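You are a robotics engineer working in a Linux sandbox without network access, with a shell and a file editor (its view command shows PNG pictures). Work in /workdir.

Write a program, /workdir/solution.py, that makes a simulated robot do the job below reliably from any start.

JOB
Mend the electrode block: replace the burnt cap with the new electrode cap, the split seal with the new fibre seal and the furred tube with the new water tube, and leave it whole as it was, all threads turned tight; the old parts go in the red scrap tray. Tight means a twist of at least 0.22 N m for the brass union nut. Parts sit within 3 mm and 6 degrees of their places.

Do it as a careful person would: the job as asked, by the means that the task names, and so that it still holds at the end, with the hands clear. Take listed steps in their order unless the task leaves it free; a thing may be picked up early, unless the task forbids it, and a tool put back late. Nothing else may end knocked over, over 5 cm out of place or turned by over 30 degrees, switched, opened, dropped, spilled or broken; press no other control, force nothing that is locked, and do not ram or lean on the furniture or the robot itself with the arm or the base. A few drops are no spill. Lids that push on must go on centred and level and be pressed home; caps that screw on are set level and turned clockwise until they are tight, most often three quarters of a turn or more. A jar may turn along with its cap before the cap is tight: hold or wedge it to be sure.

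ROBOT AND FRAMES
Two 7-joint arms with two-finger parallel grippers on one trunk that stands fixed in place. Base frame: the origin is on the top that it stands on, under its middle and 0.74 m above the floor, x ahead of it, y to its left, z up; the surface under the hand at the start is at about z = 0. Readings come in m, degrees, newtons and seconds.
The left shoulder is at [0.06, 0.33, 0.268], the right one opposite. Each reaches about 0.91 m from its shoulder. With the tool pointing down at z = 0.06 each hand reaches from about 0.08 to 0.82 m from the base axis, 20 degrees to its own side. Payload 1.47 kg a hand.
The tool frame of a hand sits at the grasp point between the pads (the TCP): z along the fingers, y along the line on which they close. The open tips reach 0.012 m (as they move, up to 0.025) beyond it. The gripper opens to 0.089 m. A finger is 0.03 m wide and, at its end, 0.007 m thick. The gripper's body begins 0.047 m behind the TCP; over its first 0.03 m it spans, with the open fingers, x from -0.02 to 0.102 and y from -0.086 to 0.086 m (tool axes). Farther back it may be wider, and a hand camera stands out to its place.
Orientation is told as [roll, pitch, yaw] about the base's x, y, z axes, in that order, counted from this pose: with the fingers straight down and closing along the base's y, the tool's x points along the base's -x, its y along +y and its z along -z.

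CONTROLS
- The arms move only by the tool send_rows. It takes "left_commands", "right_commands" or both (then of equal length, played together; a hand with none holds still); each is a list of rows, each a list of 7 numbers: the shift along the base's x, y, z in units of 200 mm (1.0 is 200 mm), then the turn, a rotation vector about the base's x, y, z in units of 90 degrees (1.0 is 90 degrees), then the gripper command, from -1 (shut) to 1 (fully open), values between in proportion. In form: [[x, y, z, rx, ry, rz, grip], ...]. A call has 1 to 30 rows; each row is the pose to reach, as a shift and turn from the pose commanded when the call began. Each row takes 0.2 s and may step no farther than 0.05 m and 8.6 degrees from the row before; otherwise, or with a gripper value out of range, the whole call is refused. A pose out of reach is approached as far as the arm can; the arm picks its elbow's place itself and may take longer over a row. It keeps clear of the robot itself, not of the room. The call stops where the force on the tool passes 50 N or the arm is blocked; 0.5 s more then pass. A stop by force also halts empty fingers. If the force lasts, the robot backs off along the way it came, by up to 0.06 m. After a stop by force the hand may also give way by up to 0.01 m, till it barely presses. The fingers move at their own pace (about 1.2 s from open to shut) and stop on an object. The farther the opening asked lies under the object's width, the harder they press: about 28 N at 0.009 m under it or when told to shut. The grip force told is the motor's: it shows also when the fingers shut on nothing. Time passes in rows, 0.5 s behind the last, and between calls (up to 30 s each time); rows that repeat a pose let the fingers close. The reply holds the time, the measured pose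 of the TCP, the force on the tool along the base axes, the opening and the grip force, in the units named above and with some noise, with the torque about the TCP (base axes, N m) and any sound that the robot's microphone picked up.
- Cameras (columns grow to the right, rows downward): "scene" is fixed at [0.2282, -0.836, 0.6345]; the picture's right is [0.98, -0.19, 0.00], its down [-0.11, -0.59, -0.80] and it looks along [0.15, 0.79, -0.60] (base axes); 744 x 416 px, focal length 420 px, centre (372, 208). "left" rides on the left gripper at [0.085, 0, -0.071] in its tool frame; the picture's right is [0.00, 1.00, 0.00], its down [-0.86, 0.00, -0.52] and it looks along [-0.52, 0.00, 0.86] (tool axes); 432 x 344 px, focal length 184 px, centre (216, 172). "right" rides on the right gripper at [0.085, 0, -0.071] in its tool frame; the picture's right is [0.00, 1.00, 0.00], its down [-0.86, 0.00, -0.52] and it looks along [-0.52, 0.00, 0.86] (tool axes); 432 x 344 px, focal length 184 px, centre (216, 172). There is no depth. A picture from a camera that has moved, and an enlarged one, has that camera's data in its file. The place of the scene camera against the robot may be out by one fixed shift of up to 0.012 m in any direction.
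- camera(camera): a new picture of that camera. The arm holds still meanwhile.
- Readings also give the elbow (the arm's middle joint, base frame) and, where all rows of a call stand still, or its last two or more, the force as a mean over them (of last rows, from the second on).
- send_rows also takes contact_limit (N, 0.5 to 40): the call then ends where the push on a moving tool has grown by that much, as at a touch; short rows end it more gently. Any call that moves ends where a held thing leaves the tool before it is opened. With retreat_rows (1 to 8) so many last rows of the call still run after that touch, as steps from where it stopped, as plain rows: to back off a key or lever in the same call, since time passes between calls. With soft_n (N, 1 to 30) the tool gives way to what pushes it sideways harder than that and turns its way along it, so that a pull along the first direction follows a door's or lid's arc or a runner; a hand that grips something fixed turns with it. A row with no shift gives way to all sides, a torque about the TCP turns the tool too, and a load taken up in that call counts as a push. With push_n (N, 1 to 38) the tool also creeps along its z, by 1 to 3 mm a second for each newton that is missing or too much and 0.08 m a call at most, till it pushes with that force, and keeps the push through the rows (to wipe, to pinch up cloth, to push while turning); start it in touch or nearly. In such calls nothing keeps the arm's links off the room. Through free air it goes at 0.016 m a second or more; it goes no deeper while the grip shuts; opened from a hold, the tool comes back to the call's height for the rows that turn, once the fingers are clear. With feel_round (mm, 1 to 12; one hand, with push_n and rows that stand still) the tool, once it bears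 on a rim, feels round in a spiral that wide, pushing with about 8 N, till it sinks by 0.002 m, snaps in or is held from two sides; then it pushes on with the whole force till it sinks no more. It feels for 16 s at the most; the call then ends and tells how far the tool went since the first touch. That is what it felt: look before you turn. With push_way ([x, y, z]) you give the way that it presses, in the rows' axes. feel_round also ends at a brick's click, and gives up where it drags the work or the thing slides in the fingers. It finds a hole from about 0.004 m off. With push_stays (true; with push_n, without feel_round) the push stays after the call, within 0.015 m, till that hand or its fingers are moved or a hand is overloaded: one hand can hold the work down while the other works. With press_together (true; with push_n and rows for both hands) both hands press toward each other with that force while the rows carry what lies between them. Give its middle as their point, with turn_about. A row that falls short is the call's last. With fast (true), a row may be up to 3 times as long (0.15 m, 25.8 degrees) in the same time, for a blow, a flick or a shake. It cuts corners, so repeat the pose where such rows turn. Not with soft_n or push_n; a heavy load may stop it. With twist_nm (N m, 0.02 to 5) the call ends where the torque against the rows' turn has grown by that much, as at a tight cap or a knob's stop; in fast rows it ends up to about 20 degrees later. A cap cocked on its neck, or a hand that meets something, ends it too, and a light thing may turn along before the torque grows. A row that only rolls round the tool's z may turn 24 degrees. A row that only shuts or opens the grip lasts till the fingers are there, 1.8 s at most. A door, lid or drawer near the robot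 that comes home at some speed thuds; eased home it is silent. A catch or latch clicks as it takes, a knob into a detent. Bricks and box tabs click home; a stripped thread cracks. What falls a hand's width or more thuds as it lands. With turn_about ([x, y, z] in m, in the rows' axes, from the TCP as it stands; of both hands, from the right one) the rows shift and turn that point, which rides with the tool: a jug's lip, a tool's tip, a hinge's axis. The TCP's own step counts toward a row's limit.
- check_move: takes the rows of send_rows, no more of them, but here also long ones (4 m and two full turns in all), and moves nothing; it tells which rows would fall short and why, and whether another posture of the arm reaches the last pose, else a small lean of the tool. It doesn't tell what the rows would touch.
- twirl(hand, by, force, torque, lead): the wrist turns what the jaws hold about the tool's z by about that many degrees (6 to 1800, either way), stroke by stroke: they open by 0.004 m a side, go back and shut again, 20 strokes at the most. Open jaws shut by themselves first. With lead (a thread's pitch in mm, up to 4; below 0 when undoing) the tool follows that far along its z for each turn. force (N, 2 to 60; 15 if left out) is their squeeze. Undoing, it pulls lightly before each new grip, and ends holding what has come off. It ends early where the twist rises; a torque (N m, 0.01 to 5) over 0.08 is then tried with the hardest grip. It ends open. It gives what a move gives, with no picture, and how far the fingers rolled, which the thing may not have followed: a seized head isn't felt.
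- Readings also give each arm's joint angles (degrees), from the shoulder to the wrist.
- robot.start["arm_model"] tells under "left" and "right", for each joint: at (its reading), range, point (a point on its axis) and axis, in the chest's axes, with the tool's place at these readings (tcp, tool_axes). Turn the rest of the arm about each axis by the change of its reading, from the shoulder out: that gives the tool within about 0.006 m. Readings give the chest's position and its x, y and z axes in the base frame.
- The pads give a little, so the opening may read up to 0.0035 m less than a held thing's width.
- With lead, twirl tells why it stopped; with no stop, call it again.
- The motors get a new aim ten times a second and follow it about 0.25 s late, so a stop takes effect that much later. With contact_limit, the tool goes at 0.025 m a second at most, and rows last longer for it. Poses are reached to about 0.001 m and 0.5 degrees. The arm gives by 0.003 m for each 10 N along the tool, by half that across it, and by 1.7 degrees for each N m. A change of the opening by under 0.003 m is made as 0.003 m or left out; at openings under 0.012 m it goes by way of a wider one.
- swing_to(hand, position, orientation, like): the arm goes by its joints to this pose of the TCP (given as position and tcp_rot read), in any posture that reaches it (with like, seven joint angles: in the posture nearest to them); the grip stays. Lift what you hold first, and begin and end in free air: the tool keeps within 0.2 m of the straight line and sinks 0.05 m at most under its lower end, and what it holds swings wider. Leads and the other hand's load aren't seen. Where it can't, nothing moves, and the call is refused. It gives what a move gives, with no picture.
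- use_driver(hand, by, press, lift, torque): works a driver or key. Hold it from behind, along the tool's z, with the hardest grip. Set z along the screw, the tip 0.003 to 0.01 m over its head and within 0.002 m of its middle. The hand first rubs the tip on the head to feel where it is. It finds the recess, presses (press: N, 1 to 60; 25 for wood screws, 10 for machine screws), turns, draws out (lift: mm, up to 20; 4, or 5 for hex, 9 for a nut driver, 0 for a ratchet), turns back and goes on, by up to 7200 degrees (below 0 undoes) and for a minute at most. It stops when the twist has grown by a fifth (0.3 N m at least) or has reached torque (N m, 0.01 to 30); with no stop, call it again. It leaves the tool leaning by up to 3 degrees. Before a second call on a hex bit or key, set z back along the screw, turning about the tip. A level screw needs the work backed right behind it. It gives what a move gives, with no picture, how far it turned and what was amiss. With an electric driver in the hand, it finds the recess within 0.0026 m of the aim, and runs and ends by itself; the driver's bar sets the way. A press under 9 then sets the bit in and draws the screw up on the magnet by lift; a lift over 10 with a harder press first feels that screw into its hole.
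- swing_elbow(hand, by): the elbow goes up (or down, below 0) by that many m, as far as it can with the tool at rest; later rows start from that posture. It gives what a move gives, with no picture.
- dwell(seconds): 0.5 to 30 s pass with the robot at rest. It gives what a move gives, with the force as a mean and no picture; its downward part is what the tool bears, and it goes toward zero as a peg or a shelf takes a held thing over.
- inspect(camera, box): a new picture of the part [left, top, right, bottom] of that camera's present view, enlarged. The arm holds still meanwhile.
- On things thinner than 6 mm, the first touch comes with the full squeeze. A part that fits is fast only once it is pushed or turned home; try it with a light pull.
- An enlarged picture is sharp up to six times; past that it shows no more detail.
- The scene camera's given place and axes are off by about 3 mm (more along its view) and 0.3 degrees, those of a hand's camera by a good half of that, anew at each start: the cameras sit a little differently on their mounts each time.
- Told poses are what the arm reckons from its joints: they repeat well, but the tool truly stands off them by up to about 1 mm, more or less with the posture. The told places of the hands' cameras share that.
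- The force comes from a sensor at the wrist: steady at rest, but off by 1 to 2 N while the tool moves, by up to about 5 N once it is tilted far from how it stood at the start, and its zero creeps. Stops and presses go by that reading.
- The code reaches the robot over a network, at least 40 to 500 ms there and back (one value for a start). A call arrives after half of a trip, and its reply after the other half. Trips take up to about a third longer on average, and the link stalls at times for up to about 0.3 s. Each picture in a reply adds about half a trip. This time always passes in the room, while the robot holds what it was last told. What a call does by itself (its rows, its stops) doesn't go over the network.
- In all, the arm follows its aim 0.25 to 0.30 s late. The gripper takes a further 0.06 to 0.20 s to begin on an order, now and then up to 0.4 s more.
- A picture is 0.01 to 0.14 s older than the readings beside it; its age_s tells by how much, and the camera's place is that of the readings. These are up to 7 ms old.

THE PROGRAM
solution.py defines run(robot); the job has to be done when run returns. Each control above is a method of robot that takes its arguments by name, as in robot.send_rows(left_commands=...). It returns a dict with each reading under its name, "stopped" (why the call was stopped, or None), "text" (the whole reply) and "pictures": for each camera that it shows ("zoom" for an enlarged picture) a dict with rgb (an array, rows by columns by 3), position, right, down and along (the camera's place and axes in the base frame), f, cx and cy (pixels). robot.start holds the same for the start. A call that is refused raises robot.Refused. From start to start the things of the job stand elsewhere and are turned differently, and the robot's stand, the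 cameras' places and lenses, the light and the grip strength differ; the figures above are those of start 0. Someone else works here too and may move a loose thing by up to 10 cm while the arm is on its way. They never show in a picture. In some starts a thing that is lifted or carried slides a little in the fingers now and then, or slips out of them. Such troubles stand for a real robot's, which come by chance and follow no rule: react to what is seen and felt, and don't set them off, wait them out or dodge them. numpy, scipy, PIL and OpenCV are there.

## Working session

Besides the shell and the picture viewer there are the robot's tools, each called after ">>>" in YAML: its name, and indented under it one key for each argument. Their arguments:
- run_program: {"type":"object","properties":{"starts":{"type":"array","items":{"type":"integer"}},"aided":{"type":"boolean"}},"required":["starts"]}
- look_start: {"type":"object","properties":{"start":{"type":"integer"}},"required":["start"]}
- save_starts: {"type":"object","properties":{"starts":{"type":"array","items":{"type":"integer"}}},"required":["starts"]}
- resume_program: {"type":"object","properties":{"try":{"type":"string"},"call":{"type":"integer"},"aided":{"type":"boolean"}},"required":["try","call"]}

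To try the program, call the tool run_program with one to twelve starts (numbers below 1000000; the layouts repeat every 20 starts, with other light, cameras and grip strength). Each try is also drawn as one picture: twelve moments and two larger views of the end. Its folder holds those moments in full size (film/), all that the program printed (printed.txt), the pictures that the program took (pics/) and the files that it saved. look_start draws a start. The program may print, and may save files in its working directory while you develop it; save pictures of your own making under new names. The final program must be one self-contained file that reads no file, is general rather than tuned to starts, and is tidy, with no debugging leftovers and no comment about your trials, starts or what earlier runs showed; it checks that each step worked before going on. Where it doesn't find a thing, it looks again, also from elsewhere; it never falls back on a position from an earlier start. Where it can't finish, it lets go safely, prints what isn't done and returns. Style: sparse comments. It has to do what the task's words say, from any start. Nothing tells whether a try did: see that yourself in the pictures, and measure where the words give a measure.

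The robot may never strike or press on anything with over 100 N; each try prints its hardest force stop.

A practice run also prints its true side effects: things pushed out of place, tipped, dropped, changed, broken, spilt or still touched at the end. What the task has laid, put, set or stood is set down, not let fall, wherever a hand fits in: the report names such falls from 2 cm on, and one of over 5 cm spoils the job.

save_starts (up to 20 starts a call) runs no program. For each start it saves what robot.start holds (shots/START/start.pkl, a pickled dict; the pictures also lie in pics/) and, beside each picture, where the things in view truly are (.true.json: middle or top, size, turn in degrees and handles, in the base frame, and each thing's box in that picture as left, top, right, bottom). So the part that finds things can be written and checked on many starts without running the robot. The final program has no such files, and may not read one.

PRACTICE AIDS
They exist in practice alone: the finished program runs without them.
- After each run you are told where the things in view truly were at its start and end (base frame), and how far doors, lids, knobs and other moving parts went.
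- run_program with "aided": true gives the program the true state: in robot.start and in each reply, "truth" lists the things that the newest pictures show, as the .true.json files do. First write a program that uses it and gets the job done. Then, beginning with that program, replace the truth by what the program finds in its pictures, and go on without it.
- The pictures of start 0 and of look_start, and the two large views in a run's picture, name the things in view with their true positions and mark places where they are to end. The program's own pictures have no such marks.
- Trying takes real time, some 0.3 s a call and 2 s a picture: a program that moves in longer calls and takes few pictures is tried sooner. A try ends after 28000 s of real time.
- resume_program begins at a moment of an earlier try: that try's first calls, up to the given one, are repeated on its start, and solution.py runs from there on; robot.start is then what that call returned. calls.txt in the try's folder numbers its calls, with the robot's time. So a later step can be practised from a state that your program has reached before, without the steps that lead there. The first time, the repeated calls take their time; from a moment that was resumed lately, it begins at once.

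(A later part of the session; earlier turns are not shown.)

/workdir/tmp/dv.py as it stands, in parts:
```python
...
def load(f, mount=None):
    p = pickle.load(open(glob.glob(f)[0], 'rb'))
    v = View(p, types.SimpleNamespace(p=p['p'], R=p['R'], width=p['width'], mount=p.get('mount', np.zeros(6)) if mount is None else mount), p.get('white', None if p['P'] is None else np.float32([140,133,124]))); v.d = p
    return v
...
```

```bash
cd /workdir && for n in 26 27; do echo "=== $n"; ls runs/025_start$n | head -60 | tr '\n' ' '; echo; cat runs/025_start$n/printed.txt; tail -25 runs/025_start$n/log.txt; tail -30 runs/025_start$n/calls.txt; done
```

```text
=== 26
000_look_round.pkl 001_look_round.pkl 002_look_round.pkl 003_look_round.pkl 004_calibrate.pkl 005_calibrate.pkl 006_calibrate.pkl 007_calibrate.pkl 008_confirm.pkl 009_overlook.pkl 010_scrap.pkl 011_calibrate.pkl 012_calibrate.pkl 013_calibrate.pkl 014_calibrate.pkl 015_measure_socket.pkl 016_measure_socket.pkl 017_overlook.pkl 018_confirm.pkl 019_regard.pkl 020_confirm.pkl 021_find_rack.pkl 022_measure_socket.pkl 023_measure_socket.pkl 024_confirm.pkl calls.txt film film.png log.txt pics printed.txt solution.py 
Trying again: the left arm did not get to [0.23 0.13 0.05].
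Trying again: the left arm did not get to [0.23 0.13 0.05].
Trying again: the left arm did not get to [0.23 0.13 0.05].
Trying again: the left arm did not get to [0.23 0.13 0.05].
Stopped: the left arm did not get to [0.23 0.13 0.05].
Not replaced: split seal, furred tube
While stopping: the left arm did not get to [0.23 0.13 0.05].
[96s c48 p16] locate left [350.23 204.27  -0.29] off [-0.67  0.07 -0.29] q 0.6
[109s c53 p18] locate left [100.63 174.24  -0.09] off [-1.35  2.17 -0.09] q 0.82
[109s c53 p18]    colour new cap 1.0
[116s c57 p18] grip new cap 0.02 27.9
[121s c60 p19] regard new cap was [ 0.53  0.   27.53] [-6.59  0.  ] seen [-0.11 -0.29 27.86] [-6.26  0.21] q [0.83 0.8  0.47 0.47 0.81 0.77]
[125s c63 p19] insert new cap None [0.66 0.2  7.51]
[127s c64 p19] insert new cap {'force': 8, 'soft_n': 1} [-0.17  0.19  0.62]
[135s c68 p19] send_rows ['heard: snap']
[135s c68 p19] press [-1.7 -1.2 23.1] [-0.73  0.63  0.39]
[137s c71 p20] locate left [350.09 204.   105.65] off [-0.14 -0.27 -0.07] q 0.8
[137s c71 p20]    colour new cap 1.0
[146s c75 p21] locate left [431.75 364.64  18.11] off [0.94 3.17 0.11] q 1.0
[154s c79 p23] locate left [350.06 134.39   0.28] off [-0.15  0.19  0.28] q 0.65
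[157s c81 p24] locate left [349.82 134.24  54.03] off [-0.24 -0.15 -0.25] q 0.55
[157s c81 p24]    colour nut 0.62
[166s c85 p24] undo 0 [0.3 1.4 0.9] [-0.08  0.   -0.04] 0.0373 [-46.7 -47.4  80.8 147.2  57.2  59.9 121.3]
[173s c87 p24] undo 1 [-0.2  2.2  0.8] [-0.09  0.    0.02] 0.0373 [-48.2 -53.3  80.9 146.3  60.6  65.2 147.4]
[182s c90 p24] undo 2 [0.3 1.  0.5] [-0.03  0.02 -0.02] 0.0375 [-48.1 -55.7  80.2 146.6  62.6  67.  148.6]
[190s c92 p24] undo 3 [ 0.4  0.8 -1. ] [-0.02 -0.01 -0.02] 0.038 [-48.3 -56.2  80.1 146.3  62.5  67.7 150.2]
[194s c94 p24] send_rows ["left hand out of reach, approached as far as the arm can: row 8 (row 8: the arm would meet the robot's body; short by 0.029 m and 7.0 degrees)"]
[195s c95 p24] send_rows ["left hand out of reach, approached as far as the arm can: row 2 (row 2: the arm would meet the robot's body; short by 0.028 m and 7.0 degrees)"]
[196s c96 p24] send_rows ["left hand out of reach, approached as far as the arm can: row 2 (row 2: the arm would meet the robot's body; short by 0.029 m and 7.0 degrees)"]
[197s c97 p24] send_rows ["left hand out of reach, approached as far as the arm can: row 2 (row 2: the arm would meet the robot's body; short by 0.029 m and 7.0 degrees)"]
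[198s c98 p24] send_rows ["left hand out of reach, approached as far as the arm can: row 2 (row 2: the arm would meet the robot's body; short by 0.029 m and 7.0 degrees)"]
[200s c99 p24] send_rows ["left hand out of reach, approached as far as the arm can: row 2 (row 2: the arm would meet the robot's body; short by 0.029 m and 7.0 degrees)"]
72 137.8 s send_rows
73 142.2 s swing_to
74 145.9 s send_rows
75 146.0 s inspect
76 151.9 s send_rows
77 152.0 s inspect
78 154.1 s send_rows
79 154.2 s inspect
80 157.3 s send_rows
81 157.4 s inspect
82 158.4 s send_rows
83 159.6 s send_rows
84 161.7 s send_rows
85 165.9 s send_rows
86 169.3 s send_rows
87 173.4 s send_rows
88 177.3 s send_rows
89 178.1 s send_rows
90 182.4 s send_rows
91 186.2 s send_rows
92 190.2 s send_rows
93 191.7 s send_rows
94 194.0 s send_rows
95 195.1 s send_rows
96 196.2 s send_rows
97 197.3 s send_rows
98 198.4 s send_rows
99 199.5 s send_rows
100 200.3 s send_rows
101 206.9 s swing_to
=== 27
000_look_round.pkl 001_look_round.pkl 002_look_round.pkl 003_look_round.pkl 004_calibrate.pkl 005_calibrate.pkl 006_calibrate.pkl 007_calibrate.pkl 008_confirm.pkl 009_overlook.pkl 010_scrap.pkl 011_calibrate.pkl 012_calibrate.pkl 013_calibrate.pkl 014_calibrate.pkl 015_measure_socket.pkl 016_measure_socket.pkl 017_overlook.pkl 018_confirm.pkl 019_regard.pkl 020_confirm.pkl 021_find_rack.pkl 022_measure_socket.pkl 023_measure_socket.pkl 024_confirm.pkl calls.txt film film.png log.txt pics printed.txt solution.py 
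[72s c30 p9] NOTE lowered burnt cap False [ 0.59  0.13 13.01]
Trying again: the left arm did not get to [ 0.28 -0.07  0.05].
Trying again: the left arm did not get to [ 0.28 -0.07  0.05].
Trying again: the left arm did not get to [ 0.28 -0.07  0.05].
Trying again: the left arm did not get to [ 0.28 -0.07  0.05].
Stopped: the left arm did not get to [ 0.28 -0.07  0.05].
Not replaced: split seal, furred tube
While stopping: the left arm did not get to [ 0.28 -0.07  0.05].
While stopping: the left arm refused a move (it found no way there; nothing moved).
[97s c47 p16] locate left [399.44   4.85   0.14] off [-0.33 -0.07  0.14] q 0.5
[104s c51 p18] locate left [ 501.29 -173.87   -0.11] off [ 1.77 -0.95 -0.11] q 0.86
[104s c51 p18]    colour new cap 1.0
[109s c54 p18] grip new cap 0.0195 28.4
[114s c57 p19] regard new cap was [ 0.36  0.   27.41] [-0.2 -0. ] seen [-0.41  0.26 27.78] [ 0.53 -0.01] q [0.91 0.86 0.49 0.5  0.87 0.82]
[118s c59 p19] insert new cap None [0.79 0.   0.38]
[126s c63 p19] send_rows ['heard: snap']
[126s c63 p19] press [-0.1  0.4 22.5] [ 1.36 -0.45 -0.24]
[128s c66 p20] locate left [399.5    5.09 106.06] off [ 0.07  0.24 -0.07] q 0.78
[128s c66 p20]    colour new cap 1.0
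[131s c68 p21] locate left [370.97 134.2   18.05] off [-0.09 -1.91  0.05] q 1.0
[140s c72 p23] locate left [399.08 -65.1    0.14] off [-0.09 -0.03  0.14] q 0.59
[141s c74 p24] locate left [399.06 -65.06  53.92] off [-0.02  0.05 -0.21] q 0.51
[141s c74 p24]    colour nut 0.65
[150s c78 p24] undo 0 [-1.9  2.9  1.3] [ 0.12 -0.26 -0.03] 0.0372 [-68.3 -53.  104.3 111.   57.6  66.7 122.1]
[158s c80 p24] undo 1 [-0.2 -0.1  0.1] [ 0.09 -0.02  0.02] 0.0372 [-67.  -56.  101.7 111.1  60.5  68.8 148.7]
[166s c82 p24] undo 2 [ 0.2  0.5 -0.1] [ 0.02  0.04 -0.01] 0.038 [-67.1 -56.  101.5 110.9  60.5  69.2 150. ]
[174s c84 p24] undo 3 [ 0.  -0.1  0.3] [0.07 0.03 0.01] 0.0375 [-66.8 -56.7 100.9 110.7  60.8  70.  149.7]
[178s c86 p24] send_rows ["left hand out of reach, approached as far as the arm can: row 8 (row 8: the arm would meet the robot's body; short by 0.009 m and 3.0 degrees)"]
[179s c87 p24] send_rows ["left hand out of reach, approached as far as the arm can: row 2 (row 2: the arm would meet the robot's body; short by 0.016 m and 5.0 degrees)"]
[180s c88 p24] send_rows ["left hand out of reach, approached as far as the arm can: row 2 (row 2: the arm would meet the robot's body; short by 0.016 m and 5.0 degrees)"]
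[182s c89 p24] send_rows ["left hand out of reach, approached as far as the arm can: row 2 (row 2: the arm would meet the robot's body; short by 0.016 m and 5.0 degrees)"]
[183s c90 p24] send_rows ["left hand out of reach, approached as far as the arm can: row 2 (row 2: the arm would meet the robot's body; short by 0.016 m and 5.0 degrees)"]
[184s c91 p24] send_rows ["left hand out of reach, approached as far as the arm can: row 2 (row 2: the arm would meet the robot's body; short by 0.016 m and 5.0 degrees)"]
[185s c92 p24] send_rows ["left hand out of reach, approached as far as the arm can: row 1 (row 1: the arm would meet the robot's body; short by 0.021 m and 0.0 degrees)"]
63 126.2 s send_rows
64 127.1 s send_rows
65 128.2 s send_rows
66 128.4 s inspect
67 130.7 s send_rows
68 130.8 s inspect
69 137.3 s send_rows
70 137.5 s inspect
71 139.8 s send_rows
72 139.9 s inspect
73 141.2 s send_rows
74 141.3 s inspect
75 142.4 s send_rows
76 143.6 s send_rows
77 145.7 s send_rows
78 149.9 s send_rows
79 153.4 s send_rows
80 158.1 s send_rows
81 162.0 s send_rows
82 166.3 s send_rows
83 170.4 s send_rows
84 174.4 s send_rows
85 175.9 s send_rows
86 178.2 s send_rows
87 179.3 s send_rows
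88 180.4 s send_rows
89 181.6 s send_rows
90 182.7 s send_rows
91 183.8 s send_rows
92 184.6 s send_rows
```

```bash
cd /workdir && cat > tmp/jh.py <<'E'
import pickle,sys,glob,numpy as np
np.set_printoptions(precision=0,suppress=True,linewidth=200)
for f in sorted(glob.glob(sys.argv[1]+'/*.pkl')):
    d=pickle.load(open(f,'rb'))
    if 'joints' not in d: continue
    s=np.array([.06,.33*(1 if d['side']=='left' else -1)])
    v=d['p'][:2]-s
    print(f.split('/')[-1][:-4].ljust(20),d['side'][0],'c%d'%d['call'],d['p']*1000,'r%.2f az%.0f'%(np.hypot(*v),np.degrees(np.arctan2(v[1],v[0]))),d['joints'],d['held'])
E
for n in 26 27 28; do echo == $n; python tmp/jh.py runs/025_start$n; done
```

```text
== 26
000_look_round       l c3 [342. 433. 360.] r0.30 az20 [-10. -24.  -1. 118. -10.  99. 143.] None
001_look_round       l c5 [338. 135. 360.] r0.34 az-35 [  33.  -20.   -2.  114.    6.   93. -139.] None
002_look_round       r c8 [ 342. -433.  360.] r0.30 az-20 [-12. -24.  -0. 118.  -9.  98. 142.] None
003_look_round       r c10 [ 338. -134.  360.] r0.34 az35 [  33.  -20.   -2.  114.    6.   93. -139.] None
004_calibrate        r c13 [353. 207. 240.] r0.61 az61 [ 48.  29.  18.  77. -10.  76.  90.] None
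005_calibrate        r c15 [353. 207. 240.] r0.61 az61 [ 29.  36.  49.  76. -28.  79. -80.] None
006_calibrate        r c17 [353. 207. 165.] r0.61 az61 [ 27.  40.  48.  84. -31.  69. -77.] None
007_calibrate        r c19 [354. 207. 164.] r0.61 az61 [ 48.  32.  18.  86. -11.  64.  78.] None
008_confirm          r c21 [350. 205. 194.] r0.61 az61 [  24.   40.   53.   82.  -32.   74. -102.] None
009_overlook         r c29 [ 286. -194.  219.] r0.26 az31 [-11. -52.  34. 152.  27.  76. -26.] burnt cap
010_scrap            r c32 [ 257. -186.   32.] r0.24 az36 [  26.  -18.   13.  174.   10.   24. -137.] burnt cap
011_calibrate        l c38 [351. 135. 240.] r0.35 az-34 [-52. -68.  58. 133.  52.  95.  90.] None
012_calibrate        l c40 [351. 135. 241.] r0.35 az-34 [-18. -35.  44. 137.  25.  71. -66.] None
013_calibrate        l c42 [350. 135. 164.] r0.35 az-34 [-19. -29.  50. 146.  27.  57. -64.] None
014_calibrate        l c44 [350. 135. 165.] r0.35 az-34 [-44. -57.  67. 142.  53.  77.  69.] None
015_measure_socket   l c46 [351. 205. 164.] r0.32 az-23 [-44. -54.  60. 149.  47.  73.  50.] None
016_measure_socket   l c48 [351. 204. 165.] r0.32 az-23 [-18. -33.  40. 151.  24.  58. -71.] None
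017_overlook         l c50 [122. 109. 220.] r0.23 az-74 [ 16. -72.  41. 155.  38.  92. -42.] None
018_confirm          l c53 [105. 162.  87.] r0.17 az-75 [ 50. -54.  34. 177.  29.  63. -37.] None
019_regard           l c60 [349. 202. 159.] r0.32 az-24 [116. -93. -62. 148. -72. 111. -58.] new cap
020_confirm          l c71 [350. 204. 194.] r0.32 az-24 [116. -91. -58. 142. -64. 111. -62.] None
021_find_rack        l c75 [431. 360. 123.] r0.37 az5 [ -33.  -11.   28.  146.    8.   44. -126.] None
022_measure_socket   l c77 [350. 134. 165.] r0.35 az-34 [-42. -53.  66. 142.  50.  74.  50.] None
023_measure_socket   l c79 [350. 135. 165.] r0.35 az-34 [-19. -29.  50. 145.  26.  57. -71.] None
024_confirm          l c81 [350. 134. 146.] r0.35 az-34 [  -9.  -22.   42.  148.   19.   51. -114.] None
== 27
000_look_round       l c3 [341. 433. 360.] r0.30 az20 [-12. -24.   0. 118.  -9.  99. 142.] None
001_look_round       l c5 [338. 134. 360.] r0.34 az-35 [  32.  -20.   -2.  114.    6.   93. -139.] None
002_look_round       r c8 [ 341. -433.  360.] r0.30 az-20 [-12. -24.  -0. 118.  -9.  98. 142.] None
003_look_round       r c10 [ 338. -135.  360.] r0.34 az35 [  33.  -20.   -2.  114.    6.   94. -139.] None
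004_calibrate        r c13 [398.   6. 240.] r0.48 az45 [  9.   1.  36. 114.  -0.  65.  90.] None
005_calibrate        r c15 [398.   6. 240.] r0.48 az45 [  9.   1.  36. 114.  -0.  65. -90.] None
006_calibrate        r c17 [397.   6. 165.] r0.48 az45 [ 10.   6.  35. 121.  -4.  54. -87.] None
007_calibrate        r c19 [397.   6. 165.] r0.48 az45 [ 21.   6.  24. 121.  -3.  54.  89.] None
008_confirm          r c21 [400.   4. 193.] r0.48 az45 [  14.    4.   31.  119.   -2.   58. -118.] None
009_overlook         r c28 [ 284. -379.  220.] r0.23 az-12 [-32. -54.  16. 158.  14.  75. -14.] burnt cap
010_scrap            r c31 [ 253. -396.   45.] r0.20 az-19 [-33. -35.  24. 181.  25.  34. -64.] burnt cap
011_calibrate        l c37 [400. -66. 240.] r0.52 az-49 [-64. -42.  92. 100.  42.  81.  87.] None
012_calibrate        l c39 [399. -67. 241.] r0.52 az-49 [-79. -16. 123. 103.  14.  69. -72.] None
013_calibrate        l c41 [400. -66. 164.] r0.52 az-49 [-81. -22. 125. 110.  21.  59. -76.] None
014_calibrate        l c43 [399. -66. 165.] r0.52 az-49 [-65. -45.  98. 108.  47.  72.  73.] None
015_measure_socket   l c45 [400.   5. 165.] r0.47 az-44 [-58. -39.  91. 120.  43.  67.  58.] None
016_measure_socket   l c47 [400.   5. 165.] r0.47 az-44 [-70. -11. 111. 123.  12.  54. -68.] None
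017_overlook         l c49 [ 466. -136.  219.] r0.62 az-49 [-102.  -36.  138.   77.   24.   75. -148.] None
018_confirm          l c51 [ 499. -174.   88.] r0.67 az-49 [-106.  -56.  136.   68.   38.   69. -103.] None
019_regard           l c57 [400.   4. 160.] r0.47 az-44 [ -80.   -9.  123.  123.    9.   52. -127.] new cap
020_confirm          l c66 [399.   4. 194.] r0.47 az-44 [ -75.   -5.  118.  120.    5.   58. -124.] None
021_find_rack        l c68 [372. 136. 124.] r0.37 az-32 [ -88.   20.  120.  146.  -24.   47. -102.] None
022_measure_socket   l c70 [399. -66. 164.] r0.52 az-49 [-87. -19. 132. 110.  17.  58.  78.] None
023_measure_socket   l c72 [399. -65. 164.] r0.52 az-49 [-103.  -16.  150.  110.    9.   57.  -85.] None
024_confirm          l c74 [399. -66. 146.] r0.52 az-49 [-104.  -17.  151.  112.   10.   54.  -92.] None
== 28
000_look_round       l c3 [342. 433. 360.] r0.30 az20 [-13. -24.   0. 118.  -9.  98. 142.] None
001_look_round       l c5 [338. 135. 360.] r0.34 az-35 [  32.  -20.   -1.  114.    6.   93. -140.] None
002_look_round       r c8 [ 342. -432.  360.] r0.30 az-20 [-12. -24.  -0. 118.  -9.  99. 143.] None
003_look_round       r c10 [ 339. -135.  360.] r0.34 az35 [  32.  -20.   -1.  114.    6.   93. -139.] None
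004_calibrate        r c13 [398. 154. 240.] r0.59 az55 [40. 24. 19. 84. -9. 73. 90.] None
005_calibrate        r c15 [398. 153. 240.] r0.59 az55 [ 19.  31.  49.  84. -24.  76. -81.] None
006_calibrate        r c17 [398. 154. 165.] r0.59 az55 [ 18.  35.  48.  91. -28.  66. -78.] None
007_calibrate        r c19 [398. 153. 165.] r0.59 az55 [ 41.  27.  18.  92. -10.  62.  79.] None
008_confirm          r c21 [401. 155. 194.] r0.59 az55 [  16.   35.   51.   88.  -28.   71. -104.] None
009_overlook         r c27 [ 270. -155.  220.] r0.27 az40 [ -6. -51.  37. 151.  29.  76. -28.] burnt cap
010_scrap            r c30 [ 257. -147.   32.] r0.27 az43 [  17.  -14.   31.  169.   18.   23. -107.] burnt cap
011_calibrate        l c36 [400.  84. 240.] r0.42 az-36 [-61. -63.  67. 121.  55.  94.  86.] None
012_calibrate        l c38 [400.  85. 240.] r0.42 az-36 [-37. -27.  64. 125.  25.  69. -67.] None
013_calibrate        l c40 [399.  84. 166.] r0.42 az-36 [-43. -22.  76. 132.  25.  56. -65.] None
014_calibrate        l c42 [400.  85. 165.] r0.42 az-36 [-57. -57.  77. 129.  56.  78.  68.] None
015_measure_socket   l c44 [400. 156. 165.] r0.38 az-27 [-57. -53.  72. 136.  52.  75.  49.] None
016_measure_socket   l c46 [400. 155. 165.] r0.38 az-27 [-37. -25.  61. 139.  27.  57. -71.] None
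017_overlook         l c48 [274. 415. 220.] r0.23 az22 [-61. -60.  30. 157.  26.  81. -27.] None
018_confirm          l c50 [195. 386.  84.] r0.15 az23 [-58. -49.  43. 173.  30.  71. -25.] None
019_overlook         l c52 [274. 415. 220.] r0.23 az22 [-61. -60.  30. 157.  26.  81. -28.] None
020_overlook         l c54 [274. 414. 220.] r0.23 az21 [-61. -61.  30. 157.  26.  81. -28.] None
021_overlook         l c56 [190. 520. 220.] r0.23 az56 [-82. -55.  21. 157.  18.  76. -19.] None
022_confirm          l c58 [152. 468.  87.] r0.17 az56 [-77. -49.  28. 176.  22.  63. -22.] None
023_regard           l c67 [394. 152. 158.] r0.38 az-28 [  58.  -16.  -25.  146.  -22.   47. -100.] new cap
024_confirm          l c78 [399. 154. 192.] r0.38 az-27 [  58.  -16.  -29.  138.   -9.   57. -112.] None
025_find_rack        l c80 [521. 330. 123.] r0.46 az0 [  42.    9.  -43.  128.    8.   46. -126.] None
026_measure_socket   l c82 [399.  85. 165.] r0.42 az-36 [ 59.  -6. -23. 134.  -3.  52.  92.] None
027_measure_socket   l c84 [399.  85. 165.] r0.42 az-36 [ 70.  -6. -34. 134.  -4.  52. -89.] None
028_confirm          l c86 [400.  86. 146.] r0.42 az-36 [ 70.  -4. -34. 135.  -3.  48. -93.] None
029_confirm          l c106 [399.  85. 167.] r0.42 az-36 [ -20.   -9.   55.  133.    9.   53. -112.] None
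030_regard           l c112 [518. 331.  97.] r0.46 az0 [ -38.   11.   38.  130.  -11.   42. -112.] shank
031_service          r c120 [400.  85. 146.] r0.54 az51 [  5.  26.  52. 108. -24.  58. -68.] None
032_confirm          r c122 [399.  85. 145.] r0.54 az51 [  6.  26.  51. 108. -24.  57. -64.] None
033_overlook         r c128 [ 272. -153.  220.] r0.28 az40 [ -6. -51.  38. 150.  29.  76. -28.] split seal
034_scrap            r c131 [ 254. -192.   29.] r0.24 az35 [  23.  -18.   17.  175.   14.   23. -124.] split seal
035_overlook         l c136 [380. 457. 219.] r0.34 az22 [-72. -34.  44. 140.  25.  68. -22.] None
036_confirm          l c138 [329. 439. 111.] r0.29 az22 [-63. -33.  44. 160.  30.  49. -43.] None
037_regard           l c146 [400.  85. 123.] r0.42 az-36 [ -29.   -2.   65.  137.    2.   44. -102.] seal
038_confirm          l c154 [399.  85. 152.] r0.42 az-36 [ -28.   -9.   63.  134.   10.   50. -118.] None
039_confirm          l c156 [399.  85. 146.] r0.42 az-36 [ -30.   -8.   65.  135.   10.   48. -102.] None
040_confirm          l c158 [518. 330. 126.] r0.46 az0 [ -47.    8.   48.  128.   -8.   47. -114.] None
041_attempt          l c163 [519. 332.  86.] r0.46 az0 [ -44.   14.   44.  130.  -15.   41. -109.] None
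042_overlook         l c165 [468. 330. 219.] r0.41 az0 [ -45.  -15.   42.  130.   11.   62. -144.] None
043_confirm          l c167 [519. 330. 126.] r0.46 az0 [ -49.    9.   50.  128.   -9.   46. -113.] None
044_regard           l c173 [399.  85. 158.] r0.42 az-36 [ -32.  -12.   67.  134.   14.   51. -130.] shank
045_confirm          l c179 [278.  81.  90.] r0.33 az-49 [ -13.  -25.   64.  154.   34.   44. -145.] None
046_regard           l c186 [399.  84. 177.] r0.42 az-36 [ -30.  -14.   64.  132.   16.   55. -132.] nut
047_confirm          l c219 [399.  84. 146.] r0.42 az-36 [ -26.   -7.   62.  135.    8.   48. -101.] None
048_measure_socket   l c221 [400.  16. 164.] r0.46 az-43 [-58. -43.  88. 121.  47.  69.  56.] None
049_measure_socket   l c223 [399.  16. 164.] r0.46 az-43 [-64. -11. 105. 124.  13.  54. -66.] None
050_confirm          l c225 [399.  15. 145.] r0.46 az-43 [ -70.  -13.  111.  125.   16.   51. -102.] None
051_confirm          l c230 [399.  16. 145.] r0.46 az-43 [-77.  -9. 118. 126.  11.  50. -98.] None
052_confirm          l c235 [400.  16. 145.] r0.46 az-43 [-81.  -8. 123. 126.   9.  50. -97.] None
053_confirm          l c240 [400.  16. 145.] r0.46 az-43 [-86.  -8. 128. 126.   8.  50. -96.] None
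054_confirm          l c245 [400.  16. 145.] r0.46 az-43 [-90.  -7. 132. 126.   7.  50. -95.] None
```

```bash
cd /workdir && cat runs/025_start28/printed.txt; cat runs/025_start28/log.txt | cut -c1-250
```

```text
[323s c162 p40] SLIP shank [518.52 331.57  26.72]  0.0196 0.1
Trying again: the shank slipped out of the fingers.
[339s c173 p44] NOTE slid shank [ 0.52  0.36 -0.02] [-0.57  0.37] 0.36
Trying again: the fingers met something at the nut.
Trying again: the fingers met something at the nut.
Trying again: the fingers met something at the nut.
Trying again: the fingers met something at the nut.
Stopped: the fingers met something at the nut.
Not replaced: furred tube
While stopping: the left arm refused a move (it found no way there; nothing moved).
[32s c10 p3] bench [398.51 153.17   0.  ] [508.07 509.3   18.  ] [456.57 385.41  18.  ] [ 232.1  -186.69   32.  ]
[47s c19 p7] calibrate right [400.4  154.55   0.01] [0.23 0.21 0.2 ] [-0.08 -0.17  0.01] 0.66
[55s c21 p8] locate right [400.3  154.85 106.07] off [-0.1   0.3   0.07] q 0.69
[55s c21 p8]    colour burnt cap 1.0
[59s c24 p8] grip burnt cap 0.02 27.3
[61s c25 p8] send_rows ['heard: pop']
[73s c29 p9] lower burnt cap True [0.63 0.81 0.07]
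[73s c30 p10] red 1.0 [ 256.26 -147.24    4.  ]
[92s c42 p14] calibrate left [399.22  85.06  -0.01] [2.69 1.62 0.43] [ 0.35  0.08 -0.06] 0.64
[98s c46 p16] locate left [399.26 154.43  -1.39] off [-0.56 -0.63 -1.39] q 0.46
[105s c50 p18] locate left [164.38 384.6    0.  ] off [-6.53  8.07  0.  ] q 0.15
[105s c50 p18]    colour new cap 0.0
[114s c58 p22] locate left [143.83 453.05  -0.16] off [ 0.   -1.58 -0.16] q 0.8
[114s c58 p22]    colour new cap 0.99
[122s c63 p22] grip new cap 0.02 27.5
[131s c67 p23] regard new cap was [-1.24  0.   28.42] [-9.95  0.  ] seen [-1.14  0.61 29.21] [-10.52   0.12] q [0.97 0.92 0.42 0.43 0.88 0.84]
[135s c70 p23] insert new cap None [0.29 0.09 8.01]
[137s c71 p23] insert new cap {'force': 8, 'soft_n': 1} [0.52 1.03 1.12]
[146s c75 p23] send_rows ['heard: snap']
[146s c75 p23] press [-0.2  1.  21.8] [ 0.14 -0.43  1.69]
[148s c78 p24] locate left [399.4  155.56 104.64] off [0.14 1.13 0.03] q 0.78
[148s c78 p24]    colour new cap 1.0
[151s c80 p25] locate left [517.23 330.84  18.08] off [-3.38  1.11  0.08] q 1.0
[160s c84 p27] locate left [399.53  84.83  -0.59] off [ 0.3  -0.24 -0.59] q 0.46
[161s c86 p28] locate left [399.    84.78  53.32] off [-0.53 -0.05 -0.09] q 0.55
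[161s c86 p28]    colour nut 0.65
[171s c90 p28] undo 0 [0.5 3.1 1.6] [ 0.15 -0.22 -0.04] 0.0376 [ 95.3   7.2 -59.3 138.5  10.2  38.  142.1]
[179s c92 p28] undo 1 [0.6 3.4 1. ] [ 0.13 -0.16 -0.04] 0.0376 [ 96.    6.6 -60.  138.6   9.6  37.9 150.5]
[187s c94 p28] undo 2 [0.  3.3 1.1] [ 0.14 -0.21 -0.03] 0.0376 [ 91.7   5.2 -55.8 139.    7.2  37.6 151.6]
[197s c97 p28] undo 3 [ 0.6  0.5 -1.1] [-0.06 -0.02  0.  ] 0.038 [ 92.3   5.5 -56.2 138.3   6.7  38.8 150.7]
[211s c101 p28] lower nut True [ 0.26  0.33 -0.9 ]
[225s c106 p29] locate left [398.68  84.81  47.31] off [-0.85 -0.01 -0.1 ] q 0.64
[225s c106 p29]    colour shank 1.0
[231s c109 p29] grip shank 0.0196 28.1
[237s c112 p30] regard shank was [ 0.17  0.   59.89] [-0.3 -0. ] seen [-0.42  1.26 60.16] [-0.68  0.43] q [0.61 0.21 0.18 0.19 0.28 0.49]
[241s c114 p30] insert shank None [ 0.41 -0.37 -0.86]
[255s c120 p31] worn? split seal 0.8136363636363636 0.0
[256s c122 p32] locate right [400.43  84.7   61.37] off [ 0.91 -0.13 -0.04] q 0.68
[256s c122 p32]    colour split seal 0.88
[262s c125 p32] grip split seal 0.0288 13.3
[275s c130 p33] lower split seal True [0.42 0.09 0.17]
[275s c131 p34] red 1.0 [ 253.76 -192.15    4.  ]
[288s c138 p36] locate left [329.07 438.6   25.61] off [ 0.62 -0.56 -0.39] q 0.65
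[288s c138 p36]    colour seal 1.0
[294s c143 p36] grip seal 0.0295 15.6
[301s c146 p37] regard seal was [ 0.56 -0.   24.49] [-0.2 -0. ] seen [ 0.81  0.8  25.94] [0.44 0.13] q [0.81 0.75 0.74 0.17 0.73 0.68]
[308s c151 p37] insert seal None [ 0.76  0.02 -1.55]
[309s c152 p37] worn? furred tube 0.0 0.896551724137931
[311s c154 p38] locate left [398.66  85.13  29.44] off [-0.87  0.3   0.04] q 1.0
[311s c154 p38]    colour tube 0.99
[312s c156 p39] locate left [399.6   84.65  61.03] off [ 0.07 -0.18 -0.37] q 0.53
[312s c156 p39]    colour seal 0.91
[316s c158 p40] locate left [518.22 330.56   5.82] off [ 0.99 -0.29 -0.18] q 0.51
[316s c158 p40]    colour shank 0.99
[321s c161 p40] grip shank 0.0196 27.7
[323s c162 p40] SLIP shank [518.52 331.57  26.72]  0.0196 0.1
[325s c164 p41] send_rows ['heard: pop']
[328s c166 p42] send_rows ['heard: thud']
[328s c167 p43] locate left [517.39 331.43   5.66] off [-0.82  0.87 -0.17] q 0.44
[328s c167 p43]    colour shank 0.87
[334s c170 p43] grip shank 0.0196 28.6
[339s c173 p44] regard shank was [-0.31  0.   60.04] [ 0.1 -0. ] seen [ 0.21  0.36 60.02] [-0.57  0.37] q [0.36 0.31 0.27 0.31 0.3  0.24]
[339s c173 p44] NOTE slid shank [ 0.52  0.36 -0.02] [-0.57  0.37] 0.36
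[344s c175 p44] insert shank None [-0.06  0.61 12.07]
[346s c176 p44] insert shank {'force': 8, 'soft_n': 1} [0.13 0.46 0.37]
[351s c179 p45] locate left [279.29  80.37  -0.4 ] off [-0.71  0.37 -0.4 ] q 0.63
[351s c179 p45]    colour nut 0.86
[357s c183 p45] grip nut 0.038 27.8
[362s c186 p46] regard nut was [-0.76  0.   32.4 ] [-0.2  0. ] seen [-0.97  0.32 34.04] [-0.08  0.07] q [0.9  0.85 0.85 0.2  0.82 0.76]
[369s c188 p46] insert nut None [-0.03  0.34 -1.85]
[382s c193 p46] screw 0 False -134.2 [0.8 2.5 0.1] [ 0.03 -0.18  0.04] 0.0373 13.1
[393s c197 p46] screw 1 False -151.6 [ 2.8  1.3 -0.1] [-0.13 -0.07  0.04] 0.038 16.8
[405s c201 p46] screw 2 False -152.4 [3.3 0.3 0.1] [ 0.04 -0.14 -0.01] 0.0376 16.9
[416s c206 p46] screw 3 True -54.6 [ 0.6 -0.8  0. ] [-0.1  -0.02  0.01] 0.0376 16.0
[426s c216 p46] twists [0.   0.   0.06 0.08 0.08 0.18 0.15 0.19 0.28 0.37 0.41]
[429s c219 p47] locate left [399.01  85.37  53.22] off [-0.52  0.55 -0.19] q 0.55
[429s c219 p47]    colour nut 0.65
[438s c223 p49] locate left [399.4   14.68  -1.17] off [ 0.77 -0.39 -1.17] q 0.49
[440s c225 p50] locate left [398.97  15.44  52.82] off [-0.43  0.76 -0.01] q 0.58
[440s c225 p50]    colour nut 0.69
[449s c230 p51] locate left [399.31  15.32  52.82] off [ 0.34 -0.12  0.  ] q 0.55
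[449s c230 p51]    colour nut 0.68
[457s c235 p52] locate left [399.2   15.25  52.78] off [-0.11 -0.08 -0.04] q 0.54
[457s c235 p52]    colour nut 0.67
[466s c240 p53] locate left [399.26  15.13  52.82] off [ 0.06 -0.12  0.03] q 0.55
[466s c240 p53]    colour nut 0.68
[474s c245 p54] locate left [399.    15.24  52.79] off [-0.25  0.11 -0.03] q 0.57
[474s c245 p54]    colour nut 0.68
```

View /workdir/runs/025_start27/film.png

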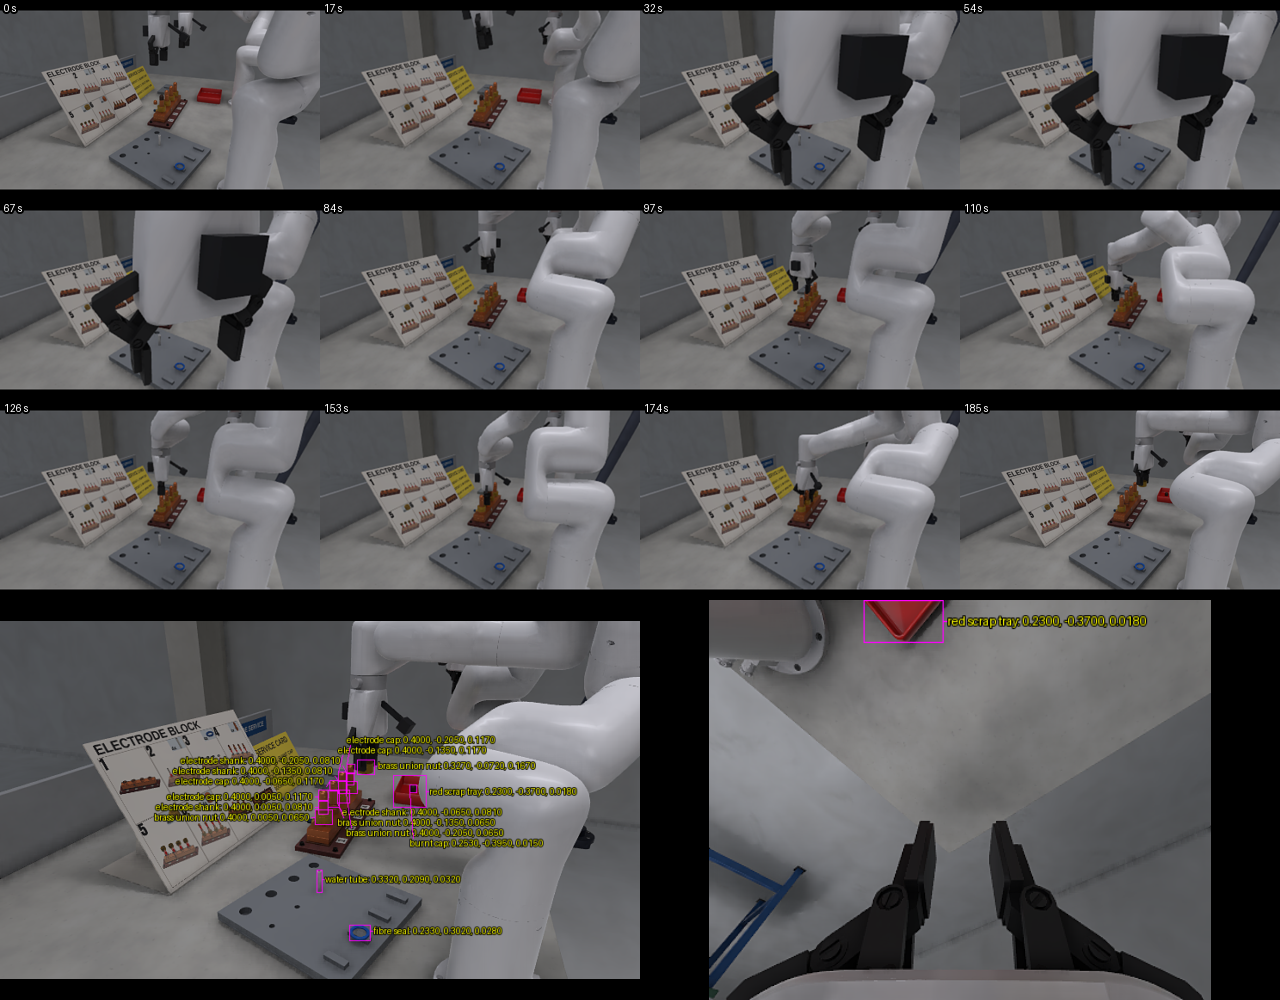

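View /workdir/runs/025_start28/film.png

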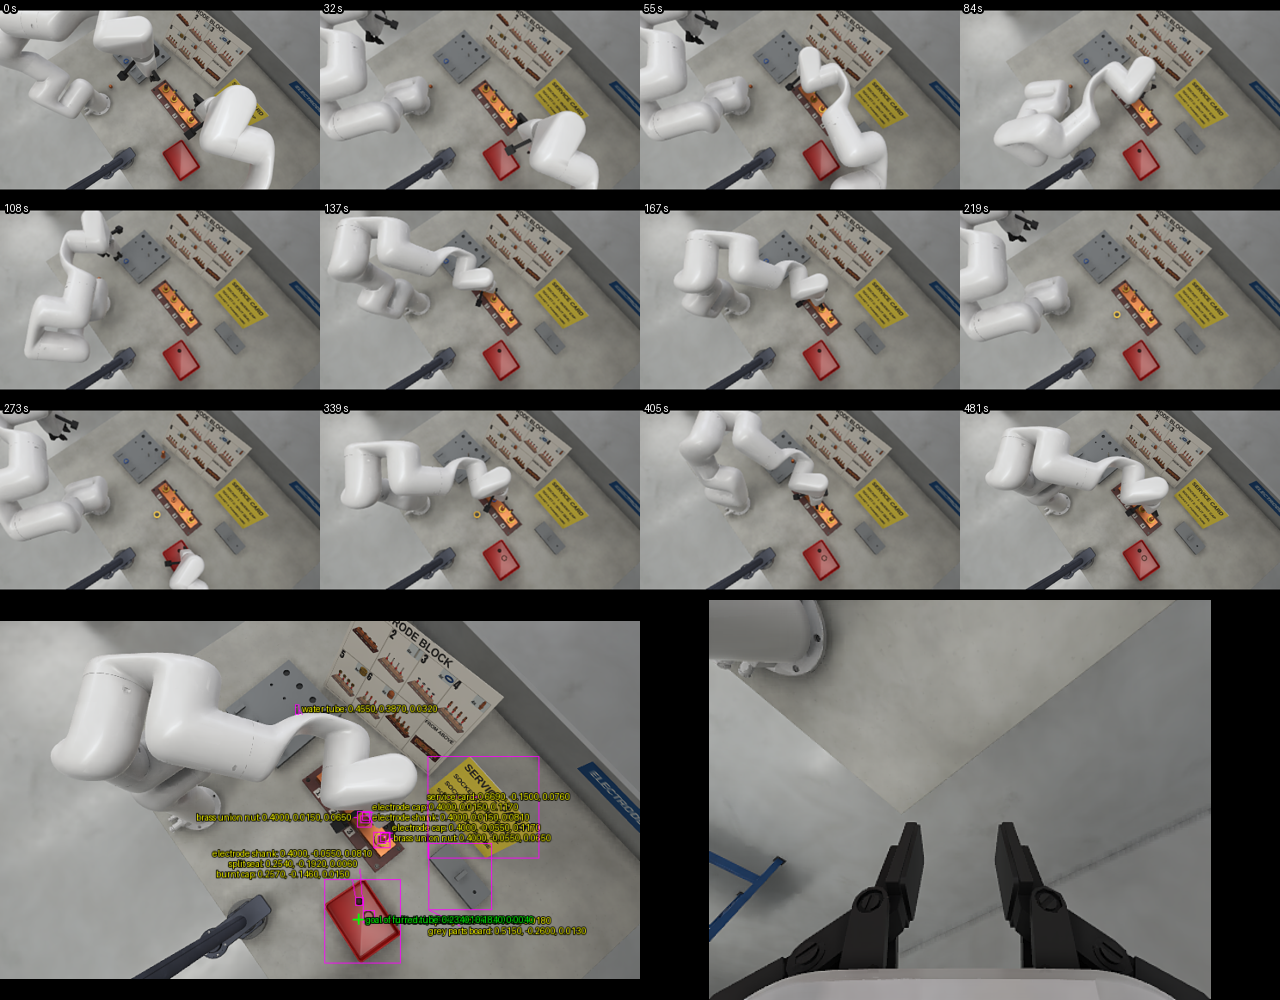

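```bash
cd /workdir && cat tmp/show.py; python tmp/show.py tmp/a.png 3 620 runs/025_start28/04[0-4]*.pkl runs/025_start28/050*.pkl; sed -n 158,170p runs/025_start28/calls.txt; sed -n 222,250p runs/025_start28/calls.txt
```

```text
import sys,pickle,cv2,numpy as np
out,cols,w=sys.argv[1],int(sys.argv[2]),int(sys.argv[3])
ims=[]
for f in sys.argv[4:]:
    i=pickle.load(open(f,'rb'))['rgb'][...,::-1].copy(); i=cv2.resize(i,(w,int(w*344/432)),interpolation=cv2.INTER_AREA)
    cv2.putText(i,f.split('/')[-1][:-4],(3,12),0,0.4,(0,255,0),1); ims.append(i)
while len(ims)%cols: ims.append(np.zeros_like(ims[0]))
cv2.imwrite(out,np.vstack([np.hstack(ims[k:k+cols]) for k in range(0,len(ims),cols)]))
158 315.8 s inspect
159 316.9 s send_rows
160 319.8 s send_rows
161 321.4 s send_rows
162 323.1 s send_rows
163 323.2 s camera
164 325.4 s send_rows
165 325.6 s camera
166 327.8 s send_rows
167 328.0 s inspect
168 329.1 s send_rows
169 332.1 s send_rows
170 333.6 s send_rows
222 437.5 s send_rows
223 437.6 s inspect
224 440.5 s send_rows
225 440.7 s inspect
226 441.8 s send_rows
227 442.9 s send_rows
228 445.5 s send_rows
229 448.8 s send_rows
230 449.0 s inspect
231 450.1 s send_rows
232 451.5 s send_rows
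233 453.9 s send_rows
234 457.2 s send_rows
235 457.4 s inspect
236 458.5 s send_rows
237 459.8 s send_rows
238 462.4 s send_rows
239 465.7 s send_rows
240 465.9 s inspect
241 467.0 s send_rows
242 468.4 s send_rows
243 470.9 s send_rows
244 474.2 s send_rows
245 474.4 s inspect
246 475.6 s send_rows
247 476.9 s send_rows
248 479.4 s send_rows
249 481.1 s send_rows
```

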